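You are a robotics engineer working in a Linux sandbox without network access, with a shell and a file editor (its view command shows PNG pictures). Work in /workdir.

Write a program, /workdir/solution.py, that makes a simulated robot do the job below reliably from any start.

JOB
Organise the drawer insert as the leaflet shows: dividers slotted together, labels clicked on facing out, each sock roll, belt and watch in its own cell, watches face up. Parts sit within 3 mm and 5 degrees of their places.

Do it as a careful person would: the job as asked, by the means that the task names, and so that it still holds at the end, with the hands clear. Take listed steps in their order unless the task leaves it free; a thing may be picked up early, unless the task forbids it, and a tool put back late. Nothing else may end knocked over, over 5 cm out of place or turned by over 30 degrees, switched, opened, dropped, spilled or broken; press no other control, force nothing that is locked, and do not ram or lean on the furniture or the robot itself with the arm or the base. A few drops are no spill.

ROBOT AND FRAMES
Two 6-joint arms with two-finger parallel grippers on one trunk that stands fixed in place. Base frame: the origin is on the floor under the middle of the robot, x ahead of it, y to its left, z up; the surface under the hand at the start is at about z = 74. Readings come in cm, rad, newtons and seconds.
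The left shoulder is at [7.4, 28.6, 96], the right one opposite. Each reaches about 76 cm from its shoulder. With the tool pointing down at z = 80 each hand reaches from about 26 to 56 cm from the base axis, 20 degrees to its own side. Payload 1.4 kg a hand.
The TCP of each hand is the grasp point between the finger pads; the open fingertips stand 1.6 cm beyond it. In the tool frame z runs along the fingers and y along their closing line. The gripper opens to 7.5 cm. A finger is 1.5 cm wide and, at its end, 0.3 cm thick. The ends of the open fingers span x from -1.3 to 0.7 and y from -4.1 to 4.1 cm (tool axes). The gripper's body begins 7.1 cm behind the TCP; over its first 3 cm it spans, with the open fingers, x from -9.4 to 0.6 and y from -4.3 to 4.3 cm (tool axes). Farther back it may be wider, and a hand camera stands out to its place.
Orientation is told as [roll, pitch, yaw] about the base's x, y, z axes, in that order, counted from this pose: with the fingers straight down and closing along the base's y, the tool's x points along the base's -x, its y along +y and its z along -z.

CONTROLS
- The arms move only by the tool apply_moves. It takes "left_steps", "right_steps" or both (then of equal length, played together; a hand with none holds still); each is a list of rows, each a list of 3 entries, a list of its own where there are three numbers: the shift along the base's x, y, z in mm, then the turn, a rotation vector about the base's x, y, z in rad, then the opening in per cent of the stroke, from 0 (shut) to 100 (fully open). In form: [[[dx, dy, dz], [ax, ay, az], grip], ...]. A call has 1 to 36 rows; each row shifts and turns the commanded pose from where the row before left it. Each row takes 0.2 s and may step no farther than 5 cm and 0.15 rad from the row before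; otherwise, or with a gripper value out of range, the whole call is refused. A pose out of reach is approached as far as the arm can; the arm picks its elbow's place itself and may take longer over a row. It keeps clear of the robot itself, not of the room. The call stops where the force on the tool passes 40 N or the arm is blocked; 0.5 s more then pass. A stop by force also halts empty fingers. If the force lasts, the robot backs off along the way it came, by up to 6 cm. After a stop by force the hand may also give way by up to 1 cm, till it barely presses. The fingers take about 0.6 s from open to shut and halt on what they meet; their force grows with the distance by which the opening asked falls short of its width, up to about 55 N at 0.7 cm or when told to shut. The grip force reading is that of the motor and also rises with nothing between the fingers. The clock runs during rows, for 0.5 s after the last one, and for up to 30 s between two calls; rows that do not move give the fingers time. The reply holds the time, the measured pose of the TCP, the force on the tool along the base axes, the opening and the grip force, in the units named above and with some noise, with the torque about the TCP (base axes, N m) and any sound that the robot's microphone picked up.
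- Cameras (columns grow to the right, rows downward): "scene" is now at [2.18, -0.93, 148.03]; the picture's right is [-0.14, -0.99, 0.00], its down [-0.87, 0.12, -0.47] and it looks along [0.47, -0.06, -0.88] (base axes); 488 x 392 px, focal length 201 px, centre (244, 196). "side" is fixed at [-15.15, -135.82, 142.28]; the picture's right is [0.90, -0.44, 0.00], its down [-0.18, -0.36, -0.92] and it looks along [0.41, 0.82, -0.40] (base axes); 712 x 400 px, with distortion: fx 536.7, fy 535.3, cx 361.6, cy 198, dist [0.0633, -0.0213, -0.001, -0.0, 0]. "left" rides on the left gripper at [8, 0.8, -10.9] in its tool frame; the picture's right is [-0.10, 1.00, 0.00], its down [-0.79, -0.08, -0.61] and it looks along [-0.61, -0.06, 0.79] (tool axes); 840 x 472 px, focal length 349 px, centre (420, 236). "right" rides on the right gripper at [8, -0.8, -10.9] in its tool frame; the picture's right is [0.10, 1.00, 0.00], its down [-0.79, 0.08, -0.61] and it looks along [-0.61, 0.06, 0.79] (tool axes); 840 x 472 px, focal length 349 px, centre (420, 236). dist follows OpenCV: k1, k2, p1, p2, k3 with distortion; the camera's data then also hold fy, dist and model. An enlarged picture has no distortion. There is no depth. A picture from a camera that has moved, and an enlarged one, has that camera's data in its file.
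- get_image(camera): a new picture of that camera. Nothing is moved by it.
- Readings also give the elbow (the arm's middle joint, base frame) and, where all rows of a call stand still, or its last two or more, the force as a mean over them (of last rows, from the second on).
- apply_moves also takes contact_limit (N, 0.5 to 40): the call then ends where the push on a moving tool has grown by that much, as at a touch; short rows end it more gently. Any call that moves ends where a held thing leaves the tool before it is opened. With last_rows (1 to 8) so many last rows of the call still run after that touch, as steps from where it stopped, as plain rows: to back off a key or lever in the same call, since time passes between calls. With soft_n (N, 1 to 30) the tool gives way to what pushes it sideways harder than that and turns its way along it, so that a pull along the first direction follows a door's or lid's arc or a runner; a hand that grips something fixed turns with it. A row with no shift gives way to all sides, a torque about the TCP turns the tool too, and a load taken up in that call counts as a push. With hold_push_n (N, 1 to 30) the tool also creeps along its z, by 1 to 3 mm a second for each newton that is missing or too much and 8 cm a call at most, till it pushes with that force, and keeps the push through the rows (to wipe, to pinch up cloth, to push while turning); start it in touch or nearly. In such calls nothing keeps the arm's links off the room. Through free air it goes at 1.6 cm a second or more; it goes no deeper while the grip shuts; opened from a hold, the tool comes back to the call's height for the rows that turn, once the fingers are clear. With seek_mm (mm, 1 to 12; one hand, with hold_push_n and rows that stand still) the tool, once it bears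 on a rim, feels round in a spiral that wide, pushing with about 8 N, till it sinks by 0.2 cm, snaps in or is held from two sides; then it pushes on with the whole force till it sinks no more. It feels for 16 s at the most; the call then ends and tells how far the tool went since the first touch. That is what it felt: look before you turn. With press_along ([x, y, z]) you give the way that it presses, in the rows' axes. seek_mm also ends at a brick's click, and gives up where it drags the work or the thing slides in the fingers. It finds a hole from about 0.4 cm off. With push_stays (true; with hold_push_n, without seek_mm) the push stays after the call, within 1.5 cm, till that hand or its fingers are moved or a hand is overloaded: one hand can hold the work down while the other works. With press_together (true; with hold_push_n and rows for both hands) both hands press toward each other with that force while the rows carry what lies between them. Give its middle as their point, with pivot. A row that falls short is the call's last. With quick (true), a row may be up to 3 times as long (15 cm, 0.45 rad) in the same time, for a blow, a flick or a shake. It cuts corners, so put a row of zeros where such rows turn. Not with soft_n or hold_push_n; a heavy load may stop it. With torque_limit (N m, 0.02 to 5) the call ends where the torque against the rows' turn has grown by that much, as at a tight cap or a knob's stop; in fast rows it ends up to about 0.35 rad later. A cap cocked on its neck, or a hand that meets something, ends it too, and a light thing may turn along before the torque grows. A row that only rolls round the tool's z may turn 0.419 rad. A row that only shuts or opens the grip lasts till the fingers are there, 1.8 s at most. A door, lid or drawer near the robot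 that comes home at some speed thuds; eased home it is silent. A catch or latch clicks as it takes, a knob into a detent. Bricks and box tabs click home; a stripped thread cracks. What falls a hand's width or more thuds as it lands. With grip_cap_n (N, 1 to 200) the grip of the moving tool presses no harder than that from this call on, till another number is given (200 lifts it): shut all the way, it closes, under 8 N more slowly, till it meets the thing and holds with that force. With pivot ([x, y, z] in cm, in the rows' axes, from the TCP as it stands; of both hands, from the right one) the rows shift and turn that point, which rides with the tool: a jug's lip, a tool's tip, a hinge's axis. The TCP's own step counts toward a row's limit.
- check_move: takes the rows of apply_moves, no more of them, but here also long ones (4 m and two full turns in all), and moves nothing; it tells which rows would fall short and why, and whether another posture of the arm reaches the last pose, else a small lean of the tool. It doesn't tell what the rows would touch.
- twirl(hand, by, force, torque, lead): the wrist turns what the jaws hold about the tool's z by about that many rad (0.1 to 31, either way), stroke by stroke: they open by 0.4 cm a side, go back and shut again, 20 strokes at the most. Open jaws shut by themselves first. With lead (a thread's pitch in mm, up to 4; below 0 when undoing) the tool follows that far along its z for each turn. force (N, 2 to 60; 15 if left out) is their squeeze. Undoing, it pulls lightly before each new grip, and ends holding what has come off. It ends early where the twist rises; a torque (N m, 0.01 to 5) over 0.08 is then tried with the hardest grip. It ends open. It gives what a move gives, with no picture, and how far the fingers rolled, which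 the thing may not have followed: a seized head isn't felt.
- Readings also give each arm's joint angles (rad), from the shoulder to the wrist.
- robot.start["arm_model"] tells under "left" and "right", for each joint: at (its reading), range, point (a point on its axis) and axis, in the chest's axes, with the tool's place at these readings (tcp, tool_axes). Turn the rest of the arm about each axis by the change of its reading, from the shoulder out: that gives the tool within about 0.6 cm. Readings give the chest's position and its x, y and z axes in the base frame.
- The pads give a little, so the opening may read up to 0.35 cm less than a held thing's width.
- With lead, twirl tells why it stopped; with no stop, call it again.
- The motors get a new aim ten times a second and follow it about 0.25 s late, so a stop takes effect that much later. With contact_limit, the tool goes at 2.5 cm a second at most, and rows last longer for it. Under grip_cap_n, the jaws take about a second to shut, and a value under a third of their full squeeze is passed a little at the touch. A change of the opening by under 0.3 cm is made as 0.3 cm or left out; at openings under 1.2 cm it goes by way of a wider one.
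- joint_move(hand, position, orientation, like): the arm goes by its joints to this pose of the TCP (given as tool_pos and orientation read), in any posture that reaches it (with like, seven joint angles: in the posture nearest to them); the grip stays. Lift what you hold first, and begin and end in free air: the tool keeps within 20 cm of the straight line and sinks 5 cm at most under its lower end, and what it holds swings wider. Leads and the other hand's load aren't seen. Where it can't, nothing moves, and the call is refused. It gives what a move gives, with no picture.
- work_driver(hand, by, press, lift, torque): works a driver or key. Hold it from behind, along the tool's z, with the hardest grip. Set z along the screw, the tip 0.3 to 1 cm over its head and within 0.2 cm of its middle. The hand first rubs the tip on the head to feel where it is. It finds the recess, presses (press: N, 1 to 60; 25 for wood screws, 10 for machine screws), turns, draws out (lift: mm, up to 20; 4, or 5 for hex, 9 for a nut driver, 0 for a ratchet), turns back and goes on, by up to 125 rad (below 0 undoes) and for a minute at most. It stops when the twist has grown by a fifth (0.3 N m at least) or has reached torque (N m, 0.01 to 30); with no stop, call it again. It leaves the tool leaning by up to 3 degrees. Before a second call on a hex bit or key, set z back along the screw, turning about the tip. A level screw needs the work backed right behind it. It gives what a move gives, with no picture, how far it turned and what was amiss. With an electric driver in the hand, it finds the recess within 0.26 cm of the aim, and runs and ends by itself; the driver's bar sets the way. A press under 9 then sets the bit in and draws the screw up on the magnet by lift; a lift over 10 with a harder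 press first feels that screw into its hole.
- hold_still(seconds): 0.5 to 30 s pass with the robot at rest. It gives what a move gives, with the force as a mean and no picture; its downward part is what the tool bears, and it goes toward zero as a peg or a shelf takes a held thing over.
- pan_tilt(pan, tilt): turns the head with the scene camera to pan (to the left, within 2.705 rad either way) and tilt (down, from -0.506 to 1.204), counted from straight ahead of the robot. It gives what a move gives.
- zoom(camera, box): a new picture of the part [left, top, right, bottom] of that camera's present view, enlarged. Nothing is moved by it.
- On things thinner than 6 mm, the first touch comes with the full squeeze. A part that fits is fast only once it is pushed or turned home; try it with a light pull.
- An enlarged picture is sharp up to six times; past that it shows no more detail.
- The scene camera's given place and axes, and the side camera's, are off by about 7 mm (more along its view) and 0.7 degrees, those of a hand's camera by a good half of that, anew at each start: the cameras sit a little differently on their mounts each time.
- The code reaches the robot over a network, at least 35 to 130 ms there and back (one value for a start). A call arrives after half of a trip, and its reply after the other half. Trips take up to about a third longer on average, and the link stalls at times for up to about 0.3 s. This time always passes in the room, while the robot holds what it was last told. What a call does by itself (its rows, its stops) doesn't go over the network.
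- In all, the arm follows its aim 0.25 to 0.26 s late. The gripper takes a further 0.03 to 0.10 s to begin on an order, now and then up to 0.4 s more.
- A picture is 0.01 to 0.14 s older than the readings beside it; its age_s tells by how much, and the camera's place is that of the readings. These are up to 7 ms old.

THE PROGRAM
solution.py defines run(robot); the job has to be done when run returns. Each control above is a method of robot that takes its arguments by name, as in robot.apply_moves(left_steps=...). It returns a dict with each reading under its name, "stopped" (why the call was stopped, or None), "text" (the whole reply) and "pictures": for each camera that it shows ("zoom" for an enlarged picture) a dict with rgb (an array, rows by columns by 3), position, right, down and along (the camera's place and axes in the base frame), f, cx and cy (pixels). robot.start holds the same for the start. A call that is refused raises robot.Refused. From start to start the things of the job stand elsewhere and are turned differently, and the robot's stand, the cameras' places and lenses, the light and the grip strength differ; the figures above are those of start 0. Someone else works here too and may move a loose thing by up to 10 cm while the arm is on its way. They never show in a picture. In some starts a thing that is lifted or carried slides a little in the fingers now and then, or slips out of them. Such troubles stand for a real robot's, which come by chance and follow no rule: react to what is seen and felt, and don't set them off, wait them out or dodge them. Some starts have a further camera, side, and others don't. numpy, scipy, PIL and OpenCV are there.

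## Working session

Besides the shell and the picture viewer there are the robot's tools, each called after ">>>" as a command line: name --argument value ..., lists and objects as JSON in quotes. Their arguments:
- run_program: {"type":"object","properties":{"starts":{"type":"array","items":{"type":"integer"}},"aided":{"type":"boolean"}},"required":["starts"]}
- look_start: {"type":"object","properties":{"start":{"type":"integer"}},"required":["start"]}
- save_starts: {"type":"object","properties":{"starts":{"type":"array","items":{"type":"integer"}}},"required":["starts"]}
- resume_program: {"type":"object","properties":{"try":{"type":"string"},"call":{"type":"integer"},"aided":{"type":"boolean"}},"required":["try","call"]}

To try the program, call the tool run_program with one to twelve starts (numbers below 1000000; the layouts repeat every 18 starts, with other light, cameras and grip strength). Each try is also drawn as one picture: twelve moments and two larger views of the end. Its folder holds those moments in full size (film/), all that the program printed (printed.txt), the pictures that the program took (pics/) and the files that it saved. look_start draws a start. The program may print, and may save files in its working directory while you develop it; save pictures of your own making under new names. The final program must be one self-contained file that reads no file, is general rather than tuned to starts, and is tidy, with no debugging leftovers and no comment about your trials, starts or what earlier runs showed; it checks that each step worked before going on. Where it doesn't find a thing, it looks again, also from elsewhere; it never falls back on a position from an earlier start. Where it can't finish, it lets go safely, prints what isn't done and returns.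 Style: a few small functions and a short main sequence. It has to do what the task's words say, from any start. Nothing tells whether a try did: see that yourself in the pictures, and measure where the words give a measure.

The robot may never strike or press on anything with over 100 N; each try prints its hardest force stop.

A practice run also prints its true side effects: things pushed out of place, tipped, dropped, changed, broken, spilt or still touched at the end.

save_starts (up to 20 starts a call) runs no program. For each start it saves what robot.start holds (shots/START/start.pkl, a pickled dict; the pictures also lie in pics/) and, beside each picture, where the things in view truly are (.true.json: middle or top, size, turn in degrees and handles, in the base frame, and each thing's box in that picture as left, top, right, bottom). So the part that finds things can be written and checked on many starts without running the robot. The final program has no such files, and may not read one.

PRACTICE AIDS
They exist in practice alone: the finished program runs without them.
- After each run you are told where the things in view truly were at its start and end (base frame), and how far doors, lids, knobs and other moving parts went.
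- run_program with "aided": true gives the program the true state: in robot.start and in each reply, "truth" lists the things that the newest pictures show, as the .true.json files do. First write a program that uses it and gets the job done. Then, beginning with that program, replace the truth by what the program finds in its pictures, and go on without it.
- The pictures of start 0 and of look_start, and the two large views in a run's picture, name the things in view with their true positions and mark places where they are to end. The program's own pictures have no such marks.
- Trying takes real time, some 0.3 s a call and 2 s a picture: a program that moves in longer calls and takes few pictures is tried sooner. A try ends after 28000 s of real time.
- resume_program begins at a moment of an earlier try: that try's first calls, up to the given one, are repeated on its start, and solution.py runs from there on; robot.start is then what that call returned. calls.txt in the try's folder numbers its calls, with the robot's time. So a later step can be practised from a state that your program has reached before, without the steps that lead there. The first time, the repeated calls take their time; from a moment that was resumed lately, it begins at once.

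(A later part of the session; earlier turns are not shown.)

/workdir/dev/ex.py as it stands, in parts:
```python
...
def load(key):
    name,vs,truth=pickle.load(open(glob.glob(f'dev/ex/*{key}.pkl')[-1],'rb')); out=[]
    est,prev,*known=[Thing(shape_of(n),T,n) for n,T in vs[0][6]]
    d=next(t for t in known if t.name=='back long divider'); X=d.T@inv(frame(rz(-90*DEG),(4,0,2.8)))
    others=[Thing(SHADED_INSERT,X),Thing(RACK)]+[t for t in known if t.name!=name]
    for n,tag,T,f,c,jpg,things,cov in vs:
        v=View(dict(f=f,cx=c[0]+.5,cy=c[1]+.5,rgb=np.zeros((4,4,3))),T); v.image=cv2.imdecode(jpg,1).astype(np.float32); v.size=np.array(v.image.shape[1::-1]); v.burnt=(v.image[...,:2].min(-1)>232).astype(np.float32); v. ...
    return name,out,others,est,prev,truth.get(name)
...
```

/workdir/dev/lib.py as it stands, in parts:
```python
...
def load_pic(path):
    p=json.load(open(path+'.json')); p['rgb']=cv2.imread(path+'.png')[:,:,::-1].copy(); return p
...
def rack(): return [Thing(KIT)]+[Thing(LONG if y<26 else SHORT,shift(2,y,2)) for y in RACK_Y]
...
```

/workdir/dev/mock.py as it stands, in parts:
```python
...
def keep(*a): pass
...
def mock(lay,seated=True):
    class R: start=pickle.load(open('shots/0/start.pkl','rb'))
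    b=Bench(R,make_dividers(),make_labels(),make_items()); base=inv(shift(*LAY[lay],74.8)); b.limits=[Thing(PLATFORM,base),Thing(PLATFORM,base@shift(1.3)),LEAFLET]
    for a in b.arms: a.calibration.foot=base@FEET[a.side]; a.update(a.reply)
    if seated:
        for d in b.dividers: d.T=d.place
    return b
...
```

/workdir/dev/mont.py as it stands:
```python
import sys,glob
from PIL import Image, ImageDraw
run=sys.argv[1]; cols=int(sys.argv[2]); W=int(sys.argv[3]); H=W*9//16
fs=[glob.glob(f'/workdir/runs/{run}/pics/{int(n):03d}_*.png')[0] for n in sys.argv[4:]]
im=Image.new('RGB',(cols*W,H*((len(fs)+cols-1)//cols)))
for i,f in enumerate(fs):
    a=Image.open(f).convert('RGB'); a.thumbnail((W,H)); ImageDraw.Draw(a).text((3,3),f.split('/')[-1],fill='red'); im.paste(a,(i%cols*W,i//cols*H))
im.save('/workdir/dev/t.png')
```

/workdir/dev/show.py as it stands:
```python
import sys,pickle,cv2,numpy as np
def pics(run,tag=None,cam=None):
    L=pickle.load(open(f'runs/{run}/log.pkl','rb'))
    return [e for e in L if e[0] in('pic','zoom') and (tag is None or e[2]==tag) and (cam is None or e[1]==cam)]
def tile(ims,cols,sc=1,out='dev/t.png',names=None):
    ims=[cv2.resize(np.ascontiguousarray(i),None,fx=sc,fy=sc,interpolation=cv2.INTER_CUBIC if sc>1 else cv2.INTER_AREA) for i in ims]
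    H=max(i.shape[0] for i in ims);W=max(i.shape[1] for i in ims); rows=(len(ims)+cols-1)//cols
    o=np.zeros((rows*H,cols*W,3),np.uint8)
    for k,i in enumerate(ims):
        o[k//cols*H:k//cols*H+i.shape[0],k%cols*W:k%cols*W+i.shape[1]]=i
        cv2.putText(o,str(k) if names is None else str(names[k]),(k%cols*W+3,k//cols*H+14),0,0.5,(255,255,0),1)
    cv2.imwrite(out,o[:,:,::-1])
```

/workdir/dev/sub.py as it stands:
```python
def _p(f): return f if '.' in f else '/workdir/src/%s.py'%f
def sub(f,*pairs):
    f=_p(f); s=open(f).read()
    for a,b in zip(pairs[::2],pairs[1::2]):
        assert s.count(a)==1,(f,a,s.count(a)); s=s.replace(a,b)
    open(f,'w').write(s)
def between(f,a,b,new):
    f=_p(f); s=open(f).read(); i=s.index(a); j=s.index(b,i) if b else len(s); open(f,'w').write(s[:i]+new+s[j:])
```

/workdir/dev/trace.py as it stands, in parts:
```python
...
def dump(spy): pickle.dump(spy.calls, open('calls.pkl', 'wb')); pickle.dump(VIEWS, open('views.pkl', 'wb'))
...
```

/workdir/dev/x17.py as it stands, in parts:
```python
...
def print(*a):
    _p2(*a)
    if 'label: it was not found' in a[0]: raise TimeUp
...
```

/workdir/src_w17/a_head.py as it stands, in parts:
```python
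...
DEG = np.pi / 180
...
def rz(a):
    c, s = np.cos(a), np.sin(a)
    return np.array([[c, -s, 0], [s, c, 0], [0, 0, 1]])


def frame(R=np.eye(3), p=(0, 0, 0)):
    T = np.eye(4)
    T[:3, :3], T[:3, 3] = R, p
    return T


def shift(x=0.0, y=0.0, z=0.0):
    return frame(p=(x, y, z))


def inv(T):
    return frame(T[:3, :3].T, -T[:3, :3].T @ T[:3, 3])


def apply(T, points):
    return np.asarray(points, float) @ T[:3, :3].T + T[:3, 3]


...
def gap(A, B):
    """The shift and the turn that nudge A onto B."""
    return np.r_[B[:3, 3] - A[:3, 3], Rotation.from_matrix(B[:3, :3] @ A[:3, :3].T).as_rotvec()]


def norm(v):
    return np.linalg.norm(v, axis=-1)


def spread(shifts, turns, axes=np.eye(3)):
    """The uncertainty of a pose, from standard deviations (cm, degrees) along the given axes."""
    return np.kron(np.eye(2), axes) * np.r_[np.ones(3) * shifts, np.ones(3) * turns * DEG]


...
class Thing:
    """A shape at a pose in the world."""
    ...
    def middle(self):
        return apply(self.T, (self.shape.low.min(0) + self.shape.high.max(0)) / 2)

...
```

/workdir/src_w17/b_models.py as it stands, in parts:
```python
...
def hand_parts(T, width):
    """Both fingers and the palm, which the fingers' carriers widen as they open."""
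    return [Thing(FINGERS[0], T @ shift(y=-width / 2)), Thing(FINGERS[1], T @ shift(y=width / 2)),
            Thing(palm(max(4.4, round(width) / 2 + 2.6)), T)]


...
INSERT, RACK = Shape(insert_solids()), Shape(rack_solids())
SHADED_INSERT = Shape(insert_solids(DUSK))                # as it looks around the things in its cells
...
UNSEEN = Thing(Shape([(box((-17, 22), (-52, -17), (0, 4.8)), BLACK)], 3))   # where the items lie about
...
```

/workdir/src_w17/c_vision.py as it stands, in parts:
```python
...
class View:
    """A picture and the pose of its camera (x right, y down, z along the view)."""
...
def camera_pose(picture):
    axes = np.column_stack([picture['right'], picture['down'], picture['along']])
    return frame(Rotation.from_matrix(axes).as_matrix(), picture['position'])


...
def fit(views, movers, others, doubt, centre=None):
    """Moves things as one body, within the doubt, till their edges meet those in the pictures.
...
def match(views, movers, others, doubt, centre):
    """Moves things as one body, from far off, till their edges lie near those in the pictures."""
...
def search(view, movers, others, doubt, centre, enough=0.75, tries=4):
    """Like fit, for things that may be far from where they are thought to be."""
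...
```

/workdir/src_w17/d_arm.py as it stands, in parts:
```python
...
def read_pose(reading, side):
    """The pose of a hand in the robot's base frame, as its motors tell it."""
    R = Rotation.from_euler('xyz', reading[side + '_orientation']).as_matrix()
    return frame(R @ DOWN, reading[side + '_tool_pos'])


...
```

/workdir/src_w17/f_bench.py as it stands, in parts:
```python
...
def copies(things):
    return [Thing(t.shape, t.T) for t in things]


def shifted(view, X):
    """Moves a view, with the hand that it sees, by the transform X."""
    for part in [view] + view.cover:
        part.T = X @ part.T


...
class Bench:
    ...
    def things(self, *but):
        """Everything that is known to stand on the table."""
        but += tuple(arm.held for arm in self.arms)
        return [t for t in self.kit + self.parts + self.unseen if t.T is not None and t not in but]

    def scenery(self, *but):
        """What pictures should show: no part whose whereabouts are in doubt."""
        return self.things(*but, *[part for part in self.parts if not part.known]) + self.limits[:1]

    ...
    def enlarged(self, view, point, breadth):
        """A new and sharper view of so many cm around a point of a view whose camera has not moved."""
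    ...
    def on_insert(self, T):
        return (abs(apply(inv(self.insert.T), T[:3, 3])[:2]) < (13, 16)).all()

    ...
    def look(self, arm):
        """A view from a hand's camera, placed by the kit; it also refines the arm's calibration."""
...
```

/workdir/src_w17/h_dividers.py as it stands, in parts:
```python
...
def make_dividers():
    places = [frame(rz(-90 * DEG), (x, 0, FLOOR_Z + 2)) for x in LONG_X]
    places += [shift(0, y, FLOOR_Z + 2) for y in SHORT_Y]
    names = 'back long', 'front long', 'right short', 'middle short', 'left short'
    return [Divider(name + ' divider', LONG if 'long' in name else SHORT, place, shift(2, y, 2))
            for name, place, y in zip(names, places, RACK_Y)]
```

```bash
cd /workdir; cat > dev/s15.py <<'E'
exec(open('/workdir/dev/lib.py').read())
d='runs/058_start217/pics/'
p=load_pic(d+'005_scene'); view=View(p,shift(-42,0,-74.8)@camera_pose(p)); view.picture=p
D=make_dividers(); things=[Thing(INSERT),Thing(RACK)]+D
def enl(n):
    z=load_pic(d+'%03d_zoom'%n); return View(z,view.T@inv(camera_pose(p))@camera_pose(z))
kit=copies(things); search(view,kit,[],spread([7,7,.7],[.7,.7,3]),np.zeros(3),.7,8); shifted(view,inv(kit[0].T))
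vs=[enl(n) for n in (6,7,8)]; kit=copies(things); print(fit(vs,kit,[],spread(.5,.5),np.zeros(3))[0]); shifted(view,inv(kit[0].T)); print(view.T[:3,3])
pickle.dump(view.T,open('dev/s15.pkl','wb'))
ims=[]
for n in (271,299,327,367,490,596,624,639,785,881,887,2402):
    v=enl(n); c=v.size/2-.5
    r=v.T[:3,:3]@np.r_[(c-v.centre)/v.f if hasattr(v,'centre') else (c-v.c)/v.f,1]; z=Thing(INSERT).middle()[2]; m=v.T[:3,3]+r*(z-v.T[2,3])/r[2]
    out=[]
    for x0 in (0,-.35,-.7,-1.1):
        R=[Thing(INSERT,shift(x0))]+[Thing(k.shape,shift(x0)@k.place) for k in D]
        s=fit([v],R,[things[1]],spread([.15,.15,0],[0,0,.5]),np.zeros(3))[0]; out.append('%.2f %s'%(s,gap(np.eye(4),R[0].T)[[0,1,5]]*[1,1,57]))
    print(n,'believed',m[:2],*out,flush=True)
E
timeout 300 python dev/s15.py; python dev/mont.py 058_start217 4 420 946 952 973 976 1035 1044 1062 1101 1155 1206 1210 1217; ls runs/058_start217/pics | grep png | sed 's/.png//; s/_left/L/; s/_right/R/; s/_zoom/z/; s/_scene/s/' | sort -n | awk '$1+0>1230' | tr '\n' ' ' | cut -c1-2500
```

```text
0.817001071592502
[-42.5    3.83  73.12]
271 believed [0.22 0.21] 0.66 [ 0.01 -0.02 -0.03] 0.66 [ 0.   -0.01 -0.01] 0.40 [-0.49 -0.02 -0.04] 0.38 [-1.16 -0.02 -0.06]
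299 believed [0.22 0.21] 0.68 [-0.57  0.17  0.71] 0.71 [-0.57  0.17  0.71] 0.68 [-0.57  0.17  0.7 ] 0.46 [-1.    0.17  0.68]
327 believed [0.36 0.39] 0.68 [-0.57  0.18  0.7 ] 0.69 [-0.58  0.17  0.71] 0.70 [-0.58  0.17  0.7 ] 0.43 [-1.    0.17  0.66]
367 believed [0.36 0.39] 0.70 [-0.55  0.17  0.68] 0.69 [-0.55  0.17  0.67] 0.70 [-0.56  0.18  0.67] 0.43 [-0.98  0.17  0.64]
490 believed [0.36 0.39] 0.69 [-0.55  0.18  0.69] 0.69 [-0.55  0.19  0.68] 0.71 [-0.56  0.19  0.67] 0.44 [-0.98  0.18  0.65]
596 believed [0.36 0.39] 0.37 [-0.41  0.23 -0.01] 0.46 [-0.57  0.26  0.6 ] 0.45 [-0.58  0.26  0.58] 0.30 [-0.98  0.25  0.51]
624 believed [-0.35  0.45] 0.67 [-0.57  0.26  0.58] 0.68 [-0.57  0.26  0.61] 0.68 [-0.58  0.26  0.6 ] 0.44 [-0.95  0.26  0.52]
639 believed [-0.35  0.45] 0.69 [-0.57  0.27  0.62] 0.67 [-0.57  0.27  0.62] 0.67 [-0.57  0.27  0.62] 0.42 [-0.82  0.26  0.47]
785 believed [-0.35  0.45] 0.20 [-0.05  0.27  0.16] 0.36 [-0.55  0.31  0.41] 0.36 [-0.56  0.31  0.43] 0.28 [-0.68  0.22 -0.14]
881 believed [-0.35  0.45] 0.15 [ 0.04 -0.02  0.13] 0.30 [-0.55  0.24  0.33] 0.28 [-0.56  0.07  0.33] 0.19 [-0.84  0.1  -1.02]
887 believed [-0.35  0.45] 0.67 [-0.56  0.34  0.36] 0.69 [-0.57  0.34  0.36] 0.70 [-0.57  0.35  0.35] 0.44 [-0.98  0.34  0.33]
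2402 believed [-0.35  0.45] 0.29 [-0.02  0.25 -0.63] 0.65 [-0.62  0.35  0.39] 0.63 [-0.62  0.36  0.39] 0.46 [-0.77  0.32 -0.11]
1233R 1237R 1240z 1241z 1242z 1244R 1246R 1249R 1251R 1253R 1255R 1257R 1259R 1262L 1264L 1266L 1268L 1270L 1273L 1277R 1280R 1283R 1284z 1287R 1290R 1294R 1297z 1298z 1299z 1301R 1303R 1305R 1307R 1309R 1311R 1313R 1315R 1318L 1320L 1322L 1324L 1326L 1329L 1332L 1334L 1336L 1341R 1344R 1347R 1350R 1366z 1367R 1368z 1387z 1392L 1396L 1399L 1404R 1420z 1421R 1422z 1444z 1449L 1452L 1455L 1458L 1471z 1474L 1477L 1479L 1480z 1485R 1488R 1490R 1493R 1515z 1516R 1517z 1539z 1544L 1547L 1549L 1550z 1556R 1558R 1561R 1563z 1564z 1565z 1567R 1569R 1571R 1573R 1575R 1577R 1579R 1581R 1584L 1586L 1588L 1591R 1593R 1595R 1598R 1623z 1625R 1627R 1629R 1633R 1651z 1652R 1653z 1679z 1683L 1686L 1689L 1692L 1704z 1707L 1709L 1711L 1714L 1728z 1731L 1733L 1735L 1736z 1741R 1744R 1747R 1749R 1751R 1754R 1757R 1773z 1774R 1775z 1800z 1805L 1808L 1812L 1818R 1835z 1840L 1843L 1846L 1852R 1873z 1874R 1875z 1903z 1908L 1912L 1915L 1921R 1941z 1946L 1950L 1953L 1958R 1979z 1980R 1981z 2005z 2008R 2010R 2012R 2015R 2031z 2034R 2036R 2038R 2041R 2054z 2057R 2059R 2062R 2064z 2065z 2066z 2069R 2091R 2092z 2113z 2116R 2118R 2120R 2124R 2142z 2143R 2144z 2163z 2166R 2168R 2170R 2173R 2193z 2196R 2198R 2200R 2203R 2224z 2227R 2229R 2231R 2232z 2234R 2236R 2238R 2241R 2255z 2256R 2257z 2271z 2274R 2276R 2278R 2281R 2301z 2304R 2306R 2308R 2311R 2336z 2339R 2341R 2343R 2346R 2365z 2366R 2367z 2391z 2394R 2396R 2398R 2400z 2401z 2402z 2404L 2407L 2410L 
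```

View /workdir/dev/t.png

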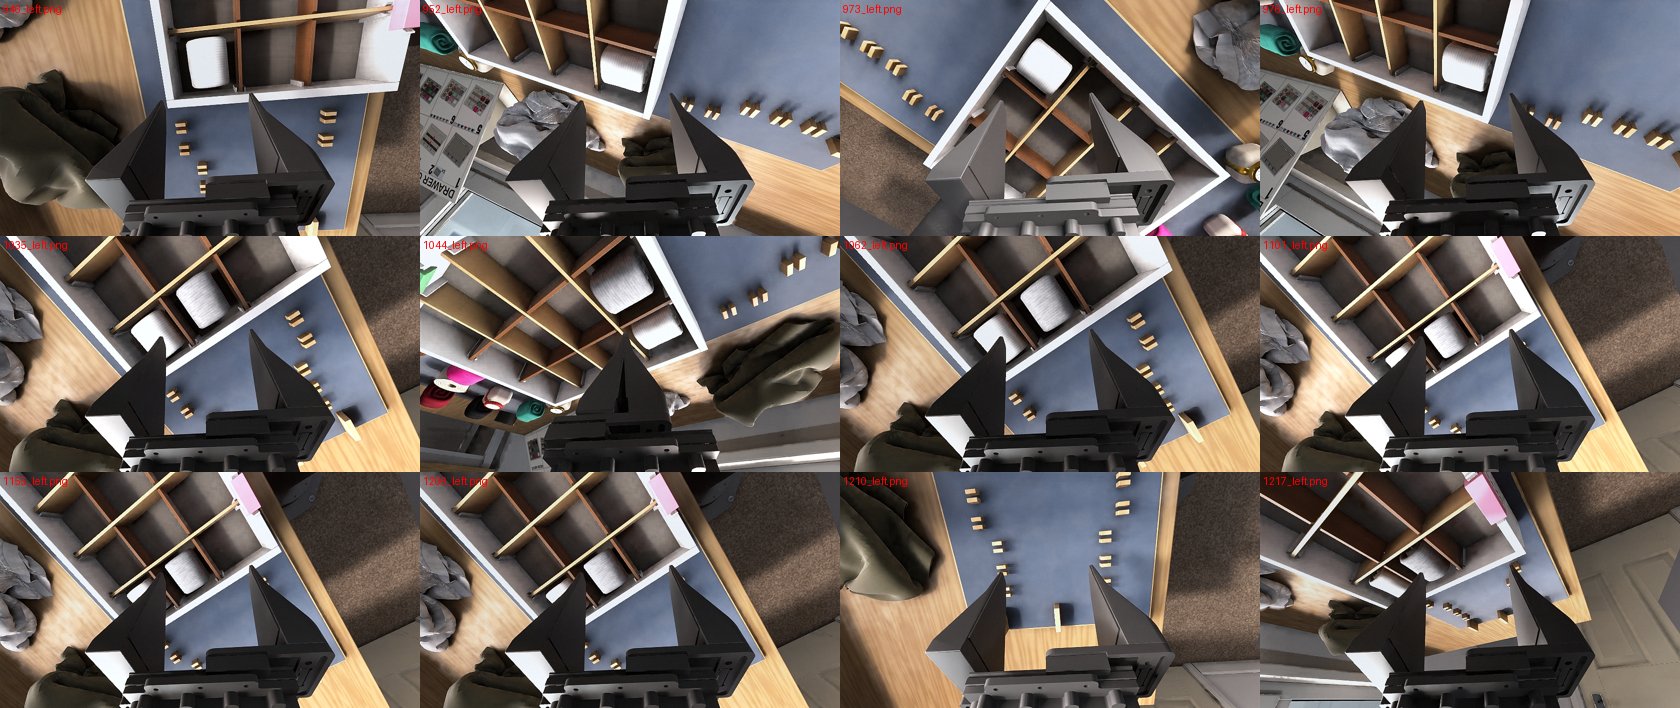

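```bash
cd /workdir; grep -n "^def fit(" -A36 src/c_vision.py; grep -n "^def search(" -A22 src/c_vision.py; cat > dev/s16.py <<'E'
exec(open('/workdir/dev/lib.py').read())
d='runs/058_start217/pics/'
p=load_pic(d+'005_scene'); view=View(p,pickle.load(open('dev/s15.pkl','rb'))); view.picture=p
D=make_dividers(); rack_=Thing(RACK)
def enl(n):
    z=load_pic(d+'%03d_zoom'%n); return View(z,view.T@inv(camera_pose(p))@camera_pose(z))
def R(X,sh=INSERT): return [Thing(sh,X)]+[Thing(k.shape,X@k.place) for k in D]
def show(s,r): return '%.2f %s'%(s,gap(np.eye(4),r[0].T)[[0,1,5]]*[1,1,57])
if sys.argv[1]=='a':
  for n in (277,299,299,299,327,367,490,527):
    v=enl(n); out=[]
    for X in (np.eye(4),shift(.05,0),frame(rz(.7*DEG),(.14,.18,0))):
        t=time.time(); r=R(X); s=fit([v],r,[rack_],spread([.15,.15,0],[0,0,.5]),np.zeros(3))[0]; out.append(show(s,r))
    t1=time.time(); r=R(X); s=search(v,r,[rack_],spread([4,4,0],[0,0,10]),np.zeros(3),.6)[0]; out.append('search '+show(s,r)); t2=time.time()
    r=R(X); match([v],r,[rack_],spread([.5,.5,0],[0,0,1]),np.zeros(3)); s=fit([v],r,[rack_],spread([.15,.15,0],[0,0,.5]),np.zeros(3))[0]; out.append('match '+show(s,r))
    print(n,*out,'%.1f %.1f %.1f'%(t1-t,t2-t1,time.time()-t2),flush=True)
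else:
  told=camera_pose(p); base=frame(rz(gap(told,view.T)[5]),view.T[:3,3])@shift(*-told[:3,3])
  X=frame(rz(.6*DEG),(-.57,.26,0))
  import io
  st=pickle.load(open('shots/0/start.pkl','rb')); mount=inv(read_pose(st,'left'))@camera_pose(st['pictures']['left'])
  for n in (664,946,949,952,973,976,1035,1038,1062):
    z=load_pic(d+'%03d_left'%n); v=View(z,base@camera_pose(z)); v.cover=hand_parts(v.T@inv(mount),7.5 if n>900 else 1.7); eye=v.T[:3,3]
    sh=SHADED_INSERT
    r=R(X,sh)+[Thing(RACK)]; s=search(v,r,[],spread(1.5,4),eye,.8,10)[0]; shifted(v,X@inv(r[0].T)); out=['%.2f |'%s]; eye=v.T[:3,3]
    for dx in (0,-.35,-.5,-.7,.5):
        r=R(shift(dx)@X,sh)+[Thing(RACK,shift(dx))]; s=fit([v],r,[],spread(.1,.25),eye)[0]; out.append('%.2f (%.2f)'%(s,(apply(r[0].T@inv(X),(0,11,5))-(0,11,5))[0]))
    t=time.time();r=R(shift(-.6)@X,sh)+[Thing(RACK,shift(-.6))]; s=search(v,r,[],spread(.2,.5),eye,.7)[0]; out.append('search %.2f (%.2f) %.1fs'%(s,(apply(r[0].T@inv(X),(0,11,5))-(0,11,5))[0],time.time()-t))
    print(n,*out,flush=True)
E
timeout 200 python dev/s16.py a > dev/o1.txt 2>&1 & timeout 200 python dev/s16.py b > dev/o2.txt 2>&1; wait; cat dev/o1.txt dev/o2.txt
```

```text
116:def fit(views, movers, others, doubt, centre=None):
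117-    """Moves things as one body, within the doubt, till their edges meet those in the pictures.
118-
119-    Returns the share of the expected edges that were found, and the information on the pose.
120-    """
121-    start = [t.T for t in movers]
122-    centre = start[0][:3, 3] if centre is None else centre
123-    x, share, info = np.zeros(6), 0.0, np.zeros((6, 6))
124-    for stage in (2.5, 1.2, 0.5, 0.0):
125-        seen = []
126-        for view in views:
127-            points, normal, contrast = expected_edges(view, movers, others)
128-            if len(points) > 5:
129-                blur = np.median(norm(pixel_rates(view, points, normal, centre) @ doubt))
130-                reach = round(np.clip(stage * blur, 2, 2 + 4 * stage))
131-                seen.append((view, apply(start[0] @ inv(movers[0].T), points), normal, reach,
132-                             *measure_edges(view, points, normal, contrast, reach)))
133-        if not seen:
134-            break
135-        for _ in range(4):
136-            move = nudge(np.eye(4), doubt @ x, centre)
137-            info, pull, found = np.zeros((6, 6)), np.zeros(6), np.zeros(2)
138-            for view, points, normal, reach, edge, clear in seen:
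139-                points = apply(move, points)
140-                miss = ((edge - view.pixel(points)) * normal).sum(1)
141-                J = pixel_rates(view, points, normal, apply(move, centre))
142-                w = clear / (1 + (miss / (0.3 * reach)) ** 2) * min(1, 60 / len(miss)) / 0.4 ** 2
143-                info, pull = info + (J.T * w) @ J, pull + J.T @ (w * miss)
144-                hit = clear * (abs(miss) < 1.2)
145-                blind = np.prod([sample(view.burnt, view.pixel(points) + s * normal) for s in (-3, 3)], 0)
146-                found += hit.sum(), np.maximum(hit, 1 - 0.7 * blind).sum()
147-            x += np.linalg.solve(doubt.T @ info @ doubt + np.eye(6), doubt.T @ pull - x)
148-        share = found[0] / found[1]
149-        for thing, T in zip(movers, start):
150-            thing.T = nudge(T, doubt @ x, centre)
151-    return share, info
152-
187:def search(view, movers, others, doubt, centre, enough=0.75, tries=4):
188-    """Like fit, for things that may be far from where they are thought to be."""
189-    start, results = [t.T for t in movers], []
190-    while len(results) < tries and not any(r[0] > enough for r in results):
191-        for thing, T in zip(movers, start):
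192-            thing.T = T
193-        match([view], movers, others, doubt, centre)
194-        results.append((*fit([view], movers, others, doubt, centre), [t.T for t in movers]))
195-    share, info, poses = max(results, key=lambda r: r[0])
196-    for thing, T in zip(movers, poses):
197-        thing.T = T
198-    return share, info
199-
200-
277 0.70 [ 0.   -0.01 -0.02] 0.71 [-0.   -0.01 -0.01] 0.71 [ 0.   -0.01 -0.  ] search 0.67 [ 0.   -0.01 -0.01] match 0.68 [-0.   -0.01 -0.01] 0.1 0.4 0.4
299 0.69 [-0.57  0.17  0.72] 0.37 [0.07 0.18 0.67] 0.36 [0.12 0.19 0.72] search 0.69 [-0.57  0.17  0.73] match 0.69 [-0.58  0.17  0.73] 0.0 0.4 0.3
299 0.71 [-0.57  0.17  0.71] 0.35 [0.07 0.18 0.67] 0.35 [0.12 0.19 0.72] search 0.70 [-0.57  0.18  0.73] match 0.68 [-0.57  0.17  0.72] 0.1 0.4 0.4
299 0.71 [-0.57  0.17  0.7 ] 0.36 [0.07 0.19 0.68] 0.36 [0.11 0.18 0.71] search 0.69 [-0.57  0.17  0.72] match 0.70 [-0.58  0.17  0.71] 0.1 0.4 0.4
327 0.69 [-0.57  0.17  0.7 ] 0.36 [0.07 0.18 0.7 ] 0.38 [0.16 0.19 0.67] search 0.70 [-0.58  0.18  0.72] match 0.69 [-0.58  0.18  0.73] 0.1 0.4 0.4
367 0.70 [-0.55  0.17  0.67] 0.67 [-0.55  0.18  0.66] 0.36 [0.11 0.19 0.67] search 0.68 [-0.55  0.18  0.68] match 0.69 [-0.56  0.18  0.69] 0.1 0.4 0.4
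490 0.68 [-0.55  0.19  0.69] 0.37 [0.1  0.2  0.61] 0.35 [0.14 0.2  0.64] search 0.69 [-0.56  0.19  0.71] match 0.68 [-0.56  0.19  0.7 ] 0.1 0.4 0.3
527 0.70 [-0.55  0.18  0.68] 0.36 [-0.2   0.19  0.62] 0.35 [0.15 0.2  0.67] search 0.68 [-0.56  0.19  0.7 ] match 0.69 [-0.56  0.19  0.71] 0.0 0.4 0.3
664 0.64 | 0.64 (0.00) 0.47 (-0.40) 0.48 (-0.45) 0.47 (-0.53) 0.40 (0.44) search 0.64 (-0.00) 1.2s
946 0.47 | 0.49 (0.02) 0.44 (-0.15) 0.44 (-0.26) 0.36 (-0.56) 0.52 (0.10) search 0.47 (-0.07) 1.1s
949 0.59 | 0.57 (-0.00) 0.59 (-0.12) 0.54 (-0.19) 0.39 (-0.63) 0.46 (0.58) search 0.56 (-0.17) 0.8s
952 0.63 | 0.63 (0.04) 0.64 (0.02) 0.52 (-0.19) 0.43 (-0.64) 0.54 (0.17) search 0.63 (-0.01) 1.3s
973 0.54 | 0.52 (0.00) 0.53 (-0.21) 0.37 (-0.57) 0.42 (-0.58) 0.35 (0.32) search 0.55 (-0.01) 1.0s
976 0.48 | 0.52 (0.06) 0.39 (-0.18) 0.34 (-0.42) 0.42 (-0.56) 0.49 (0.33) search 0.46 (-0.04) 1.3s
1035 0.51 | 0.51 (-0.01) 0.50 (-0.13) 0.46 (-0.32) 0.32 (-0.63) 0.50 (0.26) search 0.51 (-0.05) 1.2s
1038 0.50 | 0.49 (-0.05) 0.53 (-0.11) 0.51 (-0.17) 0.36 (-0.59) 0.56 (0.62) search 0.50 (-0.03) 1.2s
1062 0.51 | 0.52 (0.01) 0.49 (-0.11) 0.41 (-0.35) 0.30 (-0.59) 0.52 (0.32) search 0.50 (0.00) 1.2s
```

```bash
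cd /workdir; grep -n "SHADED_INSERT\|^RACK\|^MAT\|def rack_solids\|def ground\|^UNSEEN\|^PLATFORM" -A4 src/b_models.py | head -70; cat > dev/s17.py <<'E'
src=open('/workdir/dev/s16.py').read().split("if sys.argv[1]")[0]; exec(src)
for n in (277,299,327,367,490,527,887):
    v=enl(n); out=[]
    for X in (np.eye(4),frame(rz(.7*DEG),(.14,.18,0)),frame(rz(.7*DEG),(-.57,.18,0))):
        r=R(X,SHADED_INSERT); s=fit([v],r,[rack_],spread([.15,.15,0],[0,0,.5]),np.zeros(3))[0]; out.append(show(s,r))
    print(n,*out,flush=True)
for n in (276,299,601,804,886):
    v=enl(n); r=[Thing(RACK)]; s=search(v,r,R(np.eye(4)),spread([.5,.5,0],[0,0,1]),np.zeros(3),.9)[0]; print('rack',n,show(s,r))
E
timeout 200 python dev/s17.py; python dev/mont.py 058_start217 3 560 276 601 804 277 299 886 280 286 302
```

```text
7:RACK_Y, LONG_X, SHORT_Y = (20.5, 24.3, 28.1, 31.9, 35.7), (4, -4), (-7.5, 0, 7.5)
8-
9-
10-def finger(side):
11-    """One finger, with its inner face at y = 0: a thin blade and the wedge behind it."""
--
50:def rack_solids():
51-    """The mat with the blocks that hold the dividers and the stands for the labels."""
52-    solids = [(box((-17.5, 35), (-58, 58), (TABLE_Z - 0.01, TABLE_Z)), WOOD),
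53-              (box((-15.05, 19), (-44.05, 44.05), (TABLE_Z, -0.01)), BEECH),
54-              (box((-14.72, 18.67), (-43.72, 43.72), (-0.1, 0)), MAT)]
--
63:SHADED_INSERT = Shape(insert_solids(DUSK))                # as it looks around the things in its cells
64-
65-
66-def divider_shape(half, notches, up, colour):
67-    """A divider along x: a bar, and the teeth between the notches on its upper or lower side."""
--
76:UNSEEN = Thing(Shape([(box((-17, 22), (-52, -17), (0, 4.8)), BLACK)], 3))   # where the items lie about
77:PLATFORM = Shape([(box((-30, 15.3), (-47, 47), (78, 85.4)), (42, 43, 46))], 1.5)
78-
79-
80-@functools.lru_cache(None)
81-def clutter(x, y):
277 0.87 [-0.   -0.01 -0.03] 0.85 [-0.   -0.01 -0.  ] 0.86 [-0.   -0.01 -0.01]
299 0.55 [0.13 0.18 0.68] 0.54 [0.16 0.18 0.69] 0.84 [-0.57  0.17  0.69]
327 0.54 [0.14 0.18 0.65] 0.53 [0.17 0.18 0.66] 0.84 [-0.58  0.17  0.7 ]
367 0.57 [0.14 0.17 0.62] 0.56 [0.19 0.18 0.65] 0.85 [-0.56  0.17  0.66]
490 0.56 [0.15 0.19 0.65] 0.55 [0.17 0.2  0.67] 0.84 [-0.56  0.18  0.68]
527 0.54 [0.13 0.19 0.6 ] 0.57 [0.18 0.2  0.66] 0.83 [-0.56  0.18  0.68]
887 0.53 [0.09 0.34 0.33] 0.56 [0.13 0.35 0.32] 0.85 [-0.57  0.34  0.39]
rack 276 0.74 [-0.01 -0.03 -0.01]
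rack 299 0.74 [-0.58  0.19  0.75]
rack 601 0.76 [-0.55  0.17  0.68]
rack 804 0.76 [-0.55  0.16  0.68]
rack 886 0.73 [-0.55  0.19  0.7 ]
```

View /workdir/dev/t.png

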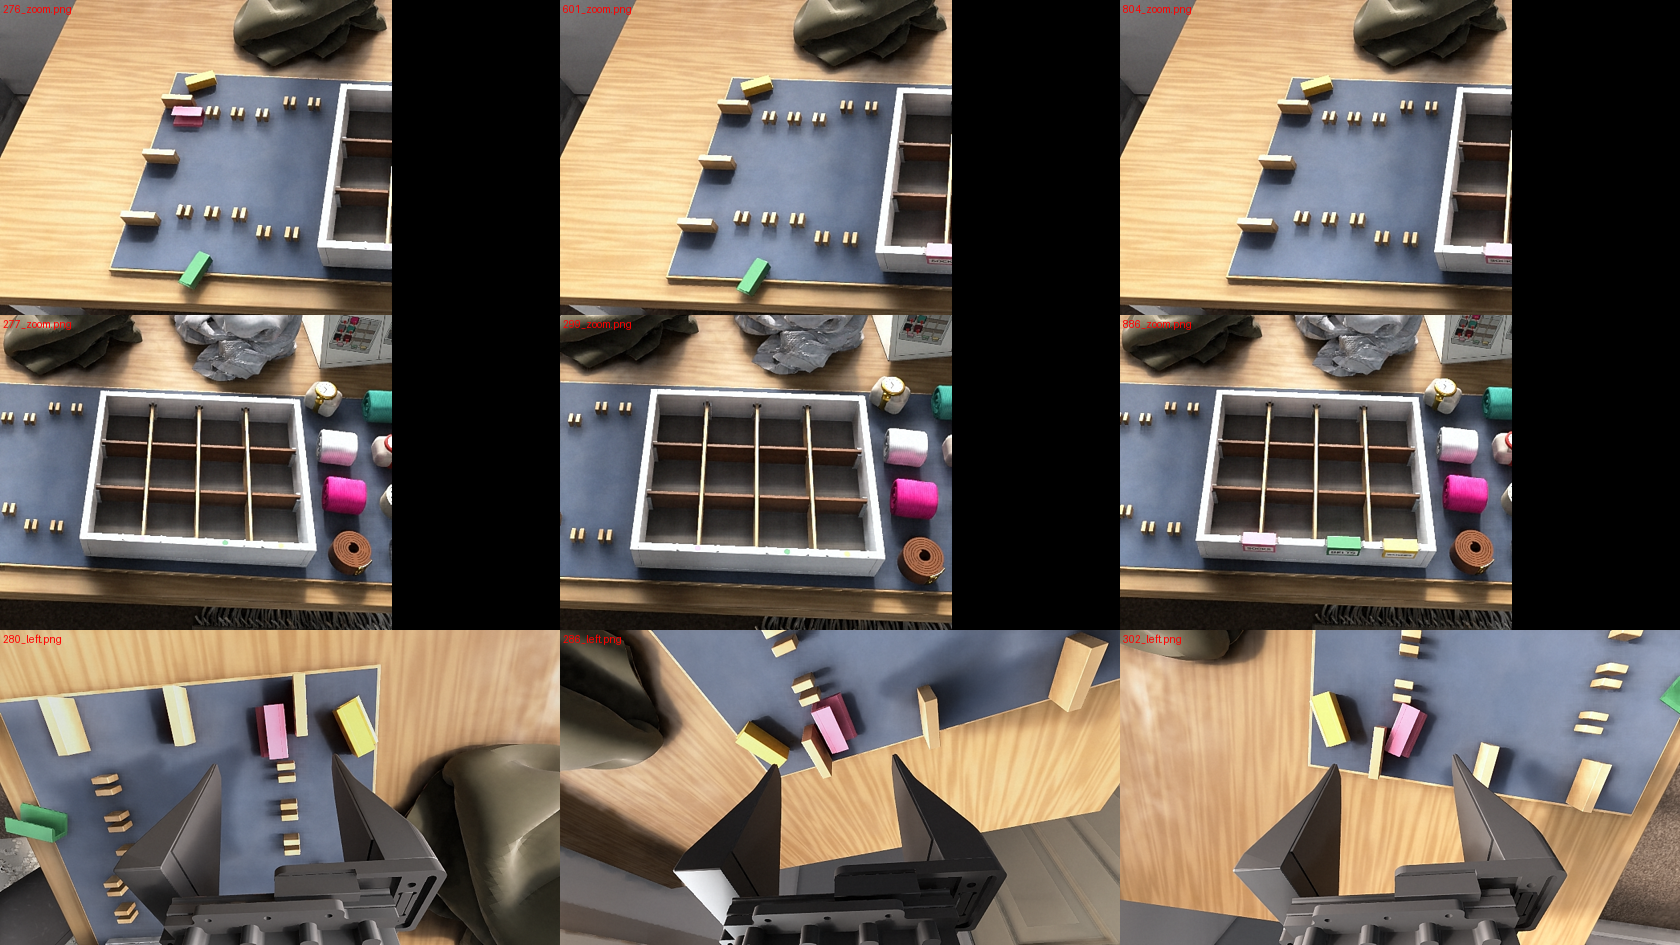

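```bash
cd /workdir; python - <<'E'
exec(open('dev/sub.py').read())
between('f_bench','    def follow_insert(self):','    def look(self, arm):','''    def displacement(self, group, point):
        """How things that move as one have been shifted, from the head's view of a point; None if not."""
        view, others = self.enlarged(self.head, point, 56), self.scenery(*group)
        centre, near, far = self.insert.T[:3, 3], copies(group), copies(group)
        share = fit([view], near, others, spread([0.15, 0.15, 0], [0, 0, 0.5]), centre)[0]
        if share < 0.68:
            better = search(view, far, others, spread([4, 4, 0], [0, 0, 10]), centre, 0.62)[0]
            share, near = (better, far) if better > share + 0.15 else (share, near)
        X = near[0].T @ inv(group[0].T)
        log('  insert', round(share, 2), gap(np.eye(4), X)[[0, 1, 5]] * [1, 1, 57]); keep(None, 'insert', view, group[1:])
        return X if share > 0.5 and norm(apply(X, INSERT.corners) - INSERT.corners).max() > 0.2 else None

    def follow_insert(self):
        """Measures the insert again; it may have been shifted with its contents, or with the whole mat."""
        riders = [t for t in self.things(self.rack, UNSEEN) if self.on_insert(t.T)]
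        X = self.displacement(riders, self.insert.middle())
        if X is None:
            return np.eye(4)
        for thing in riders:
            thing.T = X @ thing.T
        for part in self.parts:
            part.place = X @ part.place
        slid = self.displacement([self.rack], (2, 22, 0))
        if slid is not None:
            for thing in self.things(UNSEEN, *riders):
                thing.T = slid @ thing.T
        return X

''')
E
cat runs/055*/trace.txt 2>/dev/null | grep "^  insert" | awk '{printf "%.1f\n",$2}' | sort | uniq -c; ls runs/055_start206 | grep -v ck_; cat dev/tr.sh
cat > dev/s18.py <<'E'
exec(open('/workdir/dev/mock.py').read())
def log(*a): print(*a)
d='runs/058_start217/pics/'
p=load_pic(d+'005_scene'); view=View(p,pickle.load(open('dev/s15.pkl','rb'))); view.picture=p
def enl(n):
    z=load_pic(d+'%03d_zoom'%n); return View(z,view.T@inv(camera_pose(p))@camera_pose(z))
for seq in ([277,299,601,327,887,804,887],[299,804],[327,601],[367,601],[490,804],[527,601],[887,804]):
    b=mock(1); b.insert.shape=SHADED_INSERT; b.enlarged=lambda *a: enl(seq.pop(0)); t=time.time()
    while seq: b.follow_insert()
    print('=>',gap(np.eye(4),b.insert.T)[[0,1,5]]*[1,1,57],gap(np.eye(4),b.rack.T)[[0,1,5]]*[1,1,57],round(time.time()-t,1))
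E
timeout 100 python dev/s18.py; python dev/mont.py 058_start217 3 560 1072 1074 1077 1079 1332 1334 1336 1341 1350
```

```text
calls.pkl
calls.txt
film
film.png
log.txt
pics
printed.txt
solution.py
views.pkl
#!/bin/bash
for d in /workdir/runs/$1_start*; do echo "== ${d##*start} moves $(grep -c ^MOVE $d/log.txt)"; grep -E "^(PRINT|NO PLAN|TIME|DROP)" $d/log.txt | grep -v "organised\|for practice" | sed -E 's/^PRINT //; s/ +/ /g; s/; the commanded.*//' | cut -c1-${2:-110}; done
  insert 0.87 [-0.   -0.01 -0.03]
  insert 0.84 [-0.58  0.17  0.72]
  insert 0.75 [-0.55  0.16  0.68]
  insert 0.85 [-0.01 -0.    0.01]
  insert 0.85 [ 0.01  0.16 -0.35]
  insert 0.77 [ 0.01 -0.    0.01]
  insert 0.84 [-0.  0.  0.]
=> [-0.57  0.34  0.37] [-0.55  0.16  0.68] 1.3
  insert 0.86 [-0.58  0.17  0.72]
  insert 0.76 [-0.55  0.16  0.68]
=> [-0.58  0.17  0.72] [-0.55  0.16  0.68] 0.8
  insert 0.84 [-0.58  0.17  0.73]
  insert 0.75 [-0.56  0.17  0.67]
=> [-0.58  0.17  0.73] [-0.56  0.17  0.67] 0.9
  insert 0.84 [-0.56  0.17  0.67]
  insert 0.74 [-0.55  0.17  0.68]
=> [-0.56  0.17  0.67] [-0.55  0.17  0.68] 0.9
  insert 0.82 [-0.56  0.19  0.7 ]
  insert 0.75 [-0.55  0.16  0.67]
=> [-0.56  0.19  0.7 ] [-0.55  0.16  0.67] 0.9
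  insert 0.84 [-0.56  0.18  0.68]
  insert 0.76 [-0.55  0.17  0.68]
=> [-0.56  0.18  0.68] [-0.55  0.17  0.68] 0.9
  insert 0.85 [-0.57  0.34  0.38]
  insert 0.76 [-0.55  0.16  0.67]
=> [-0.57  0.34  0.38] [-0.55  0.16  0.67] 0.9
```

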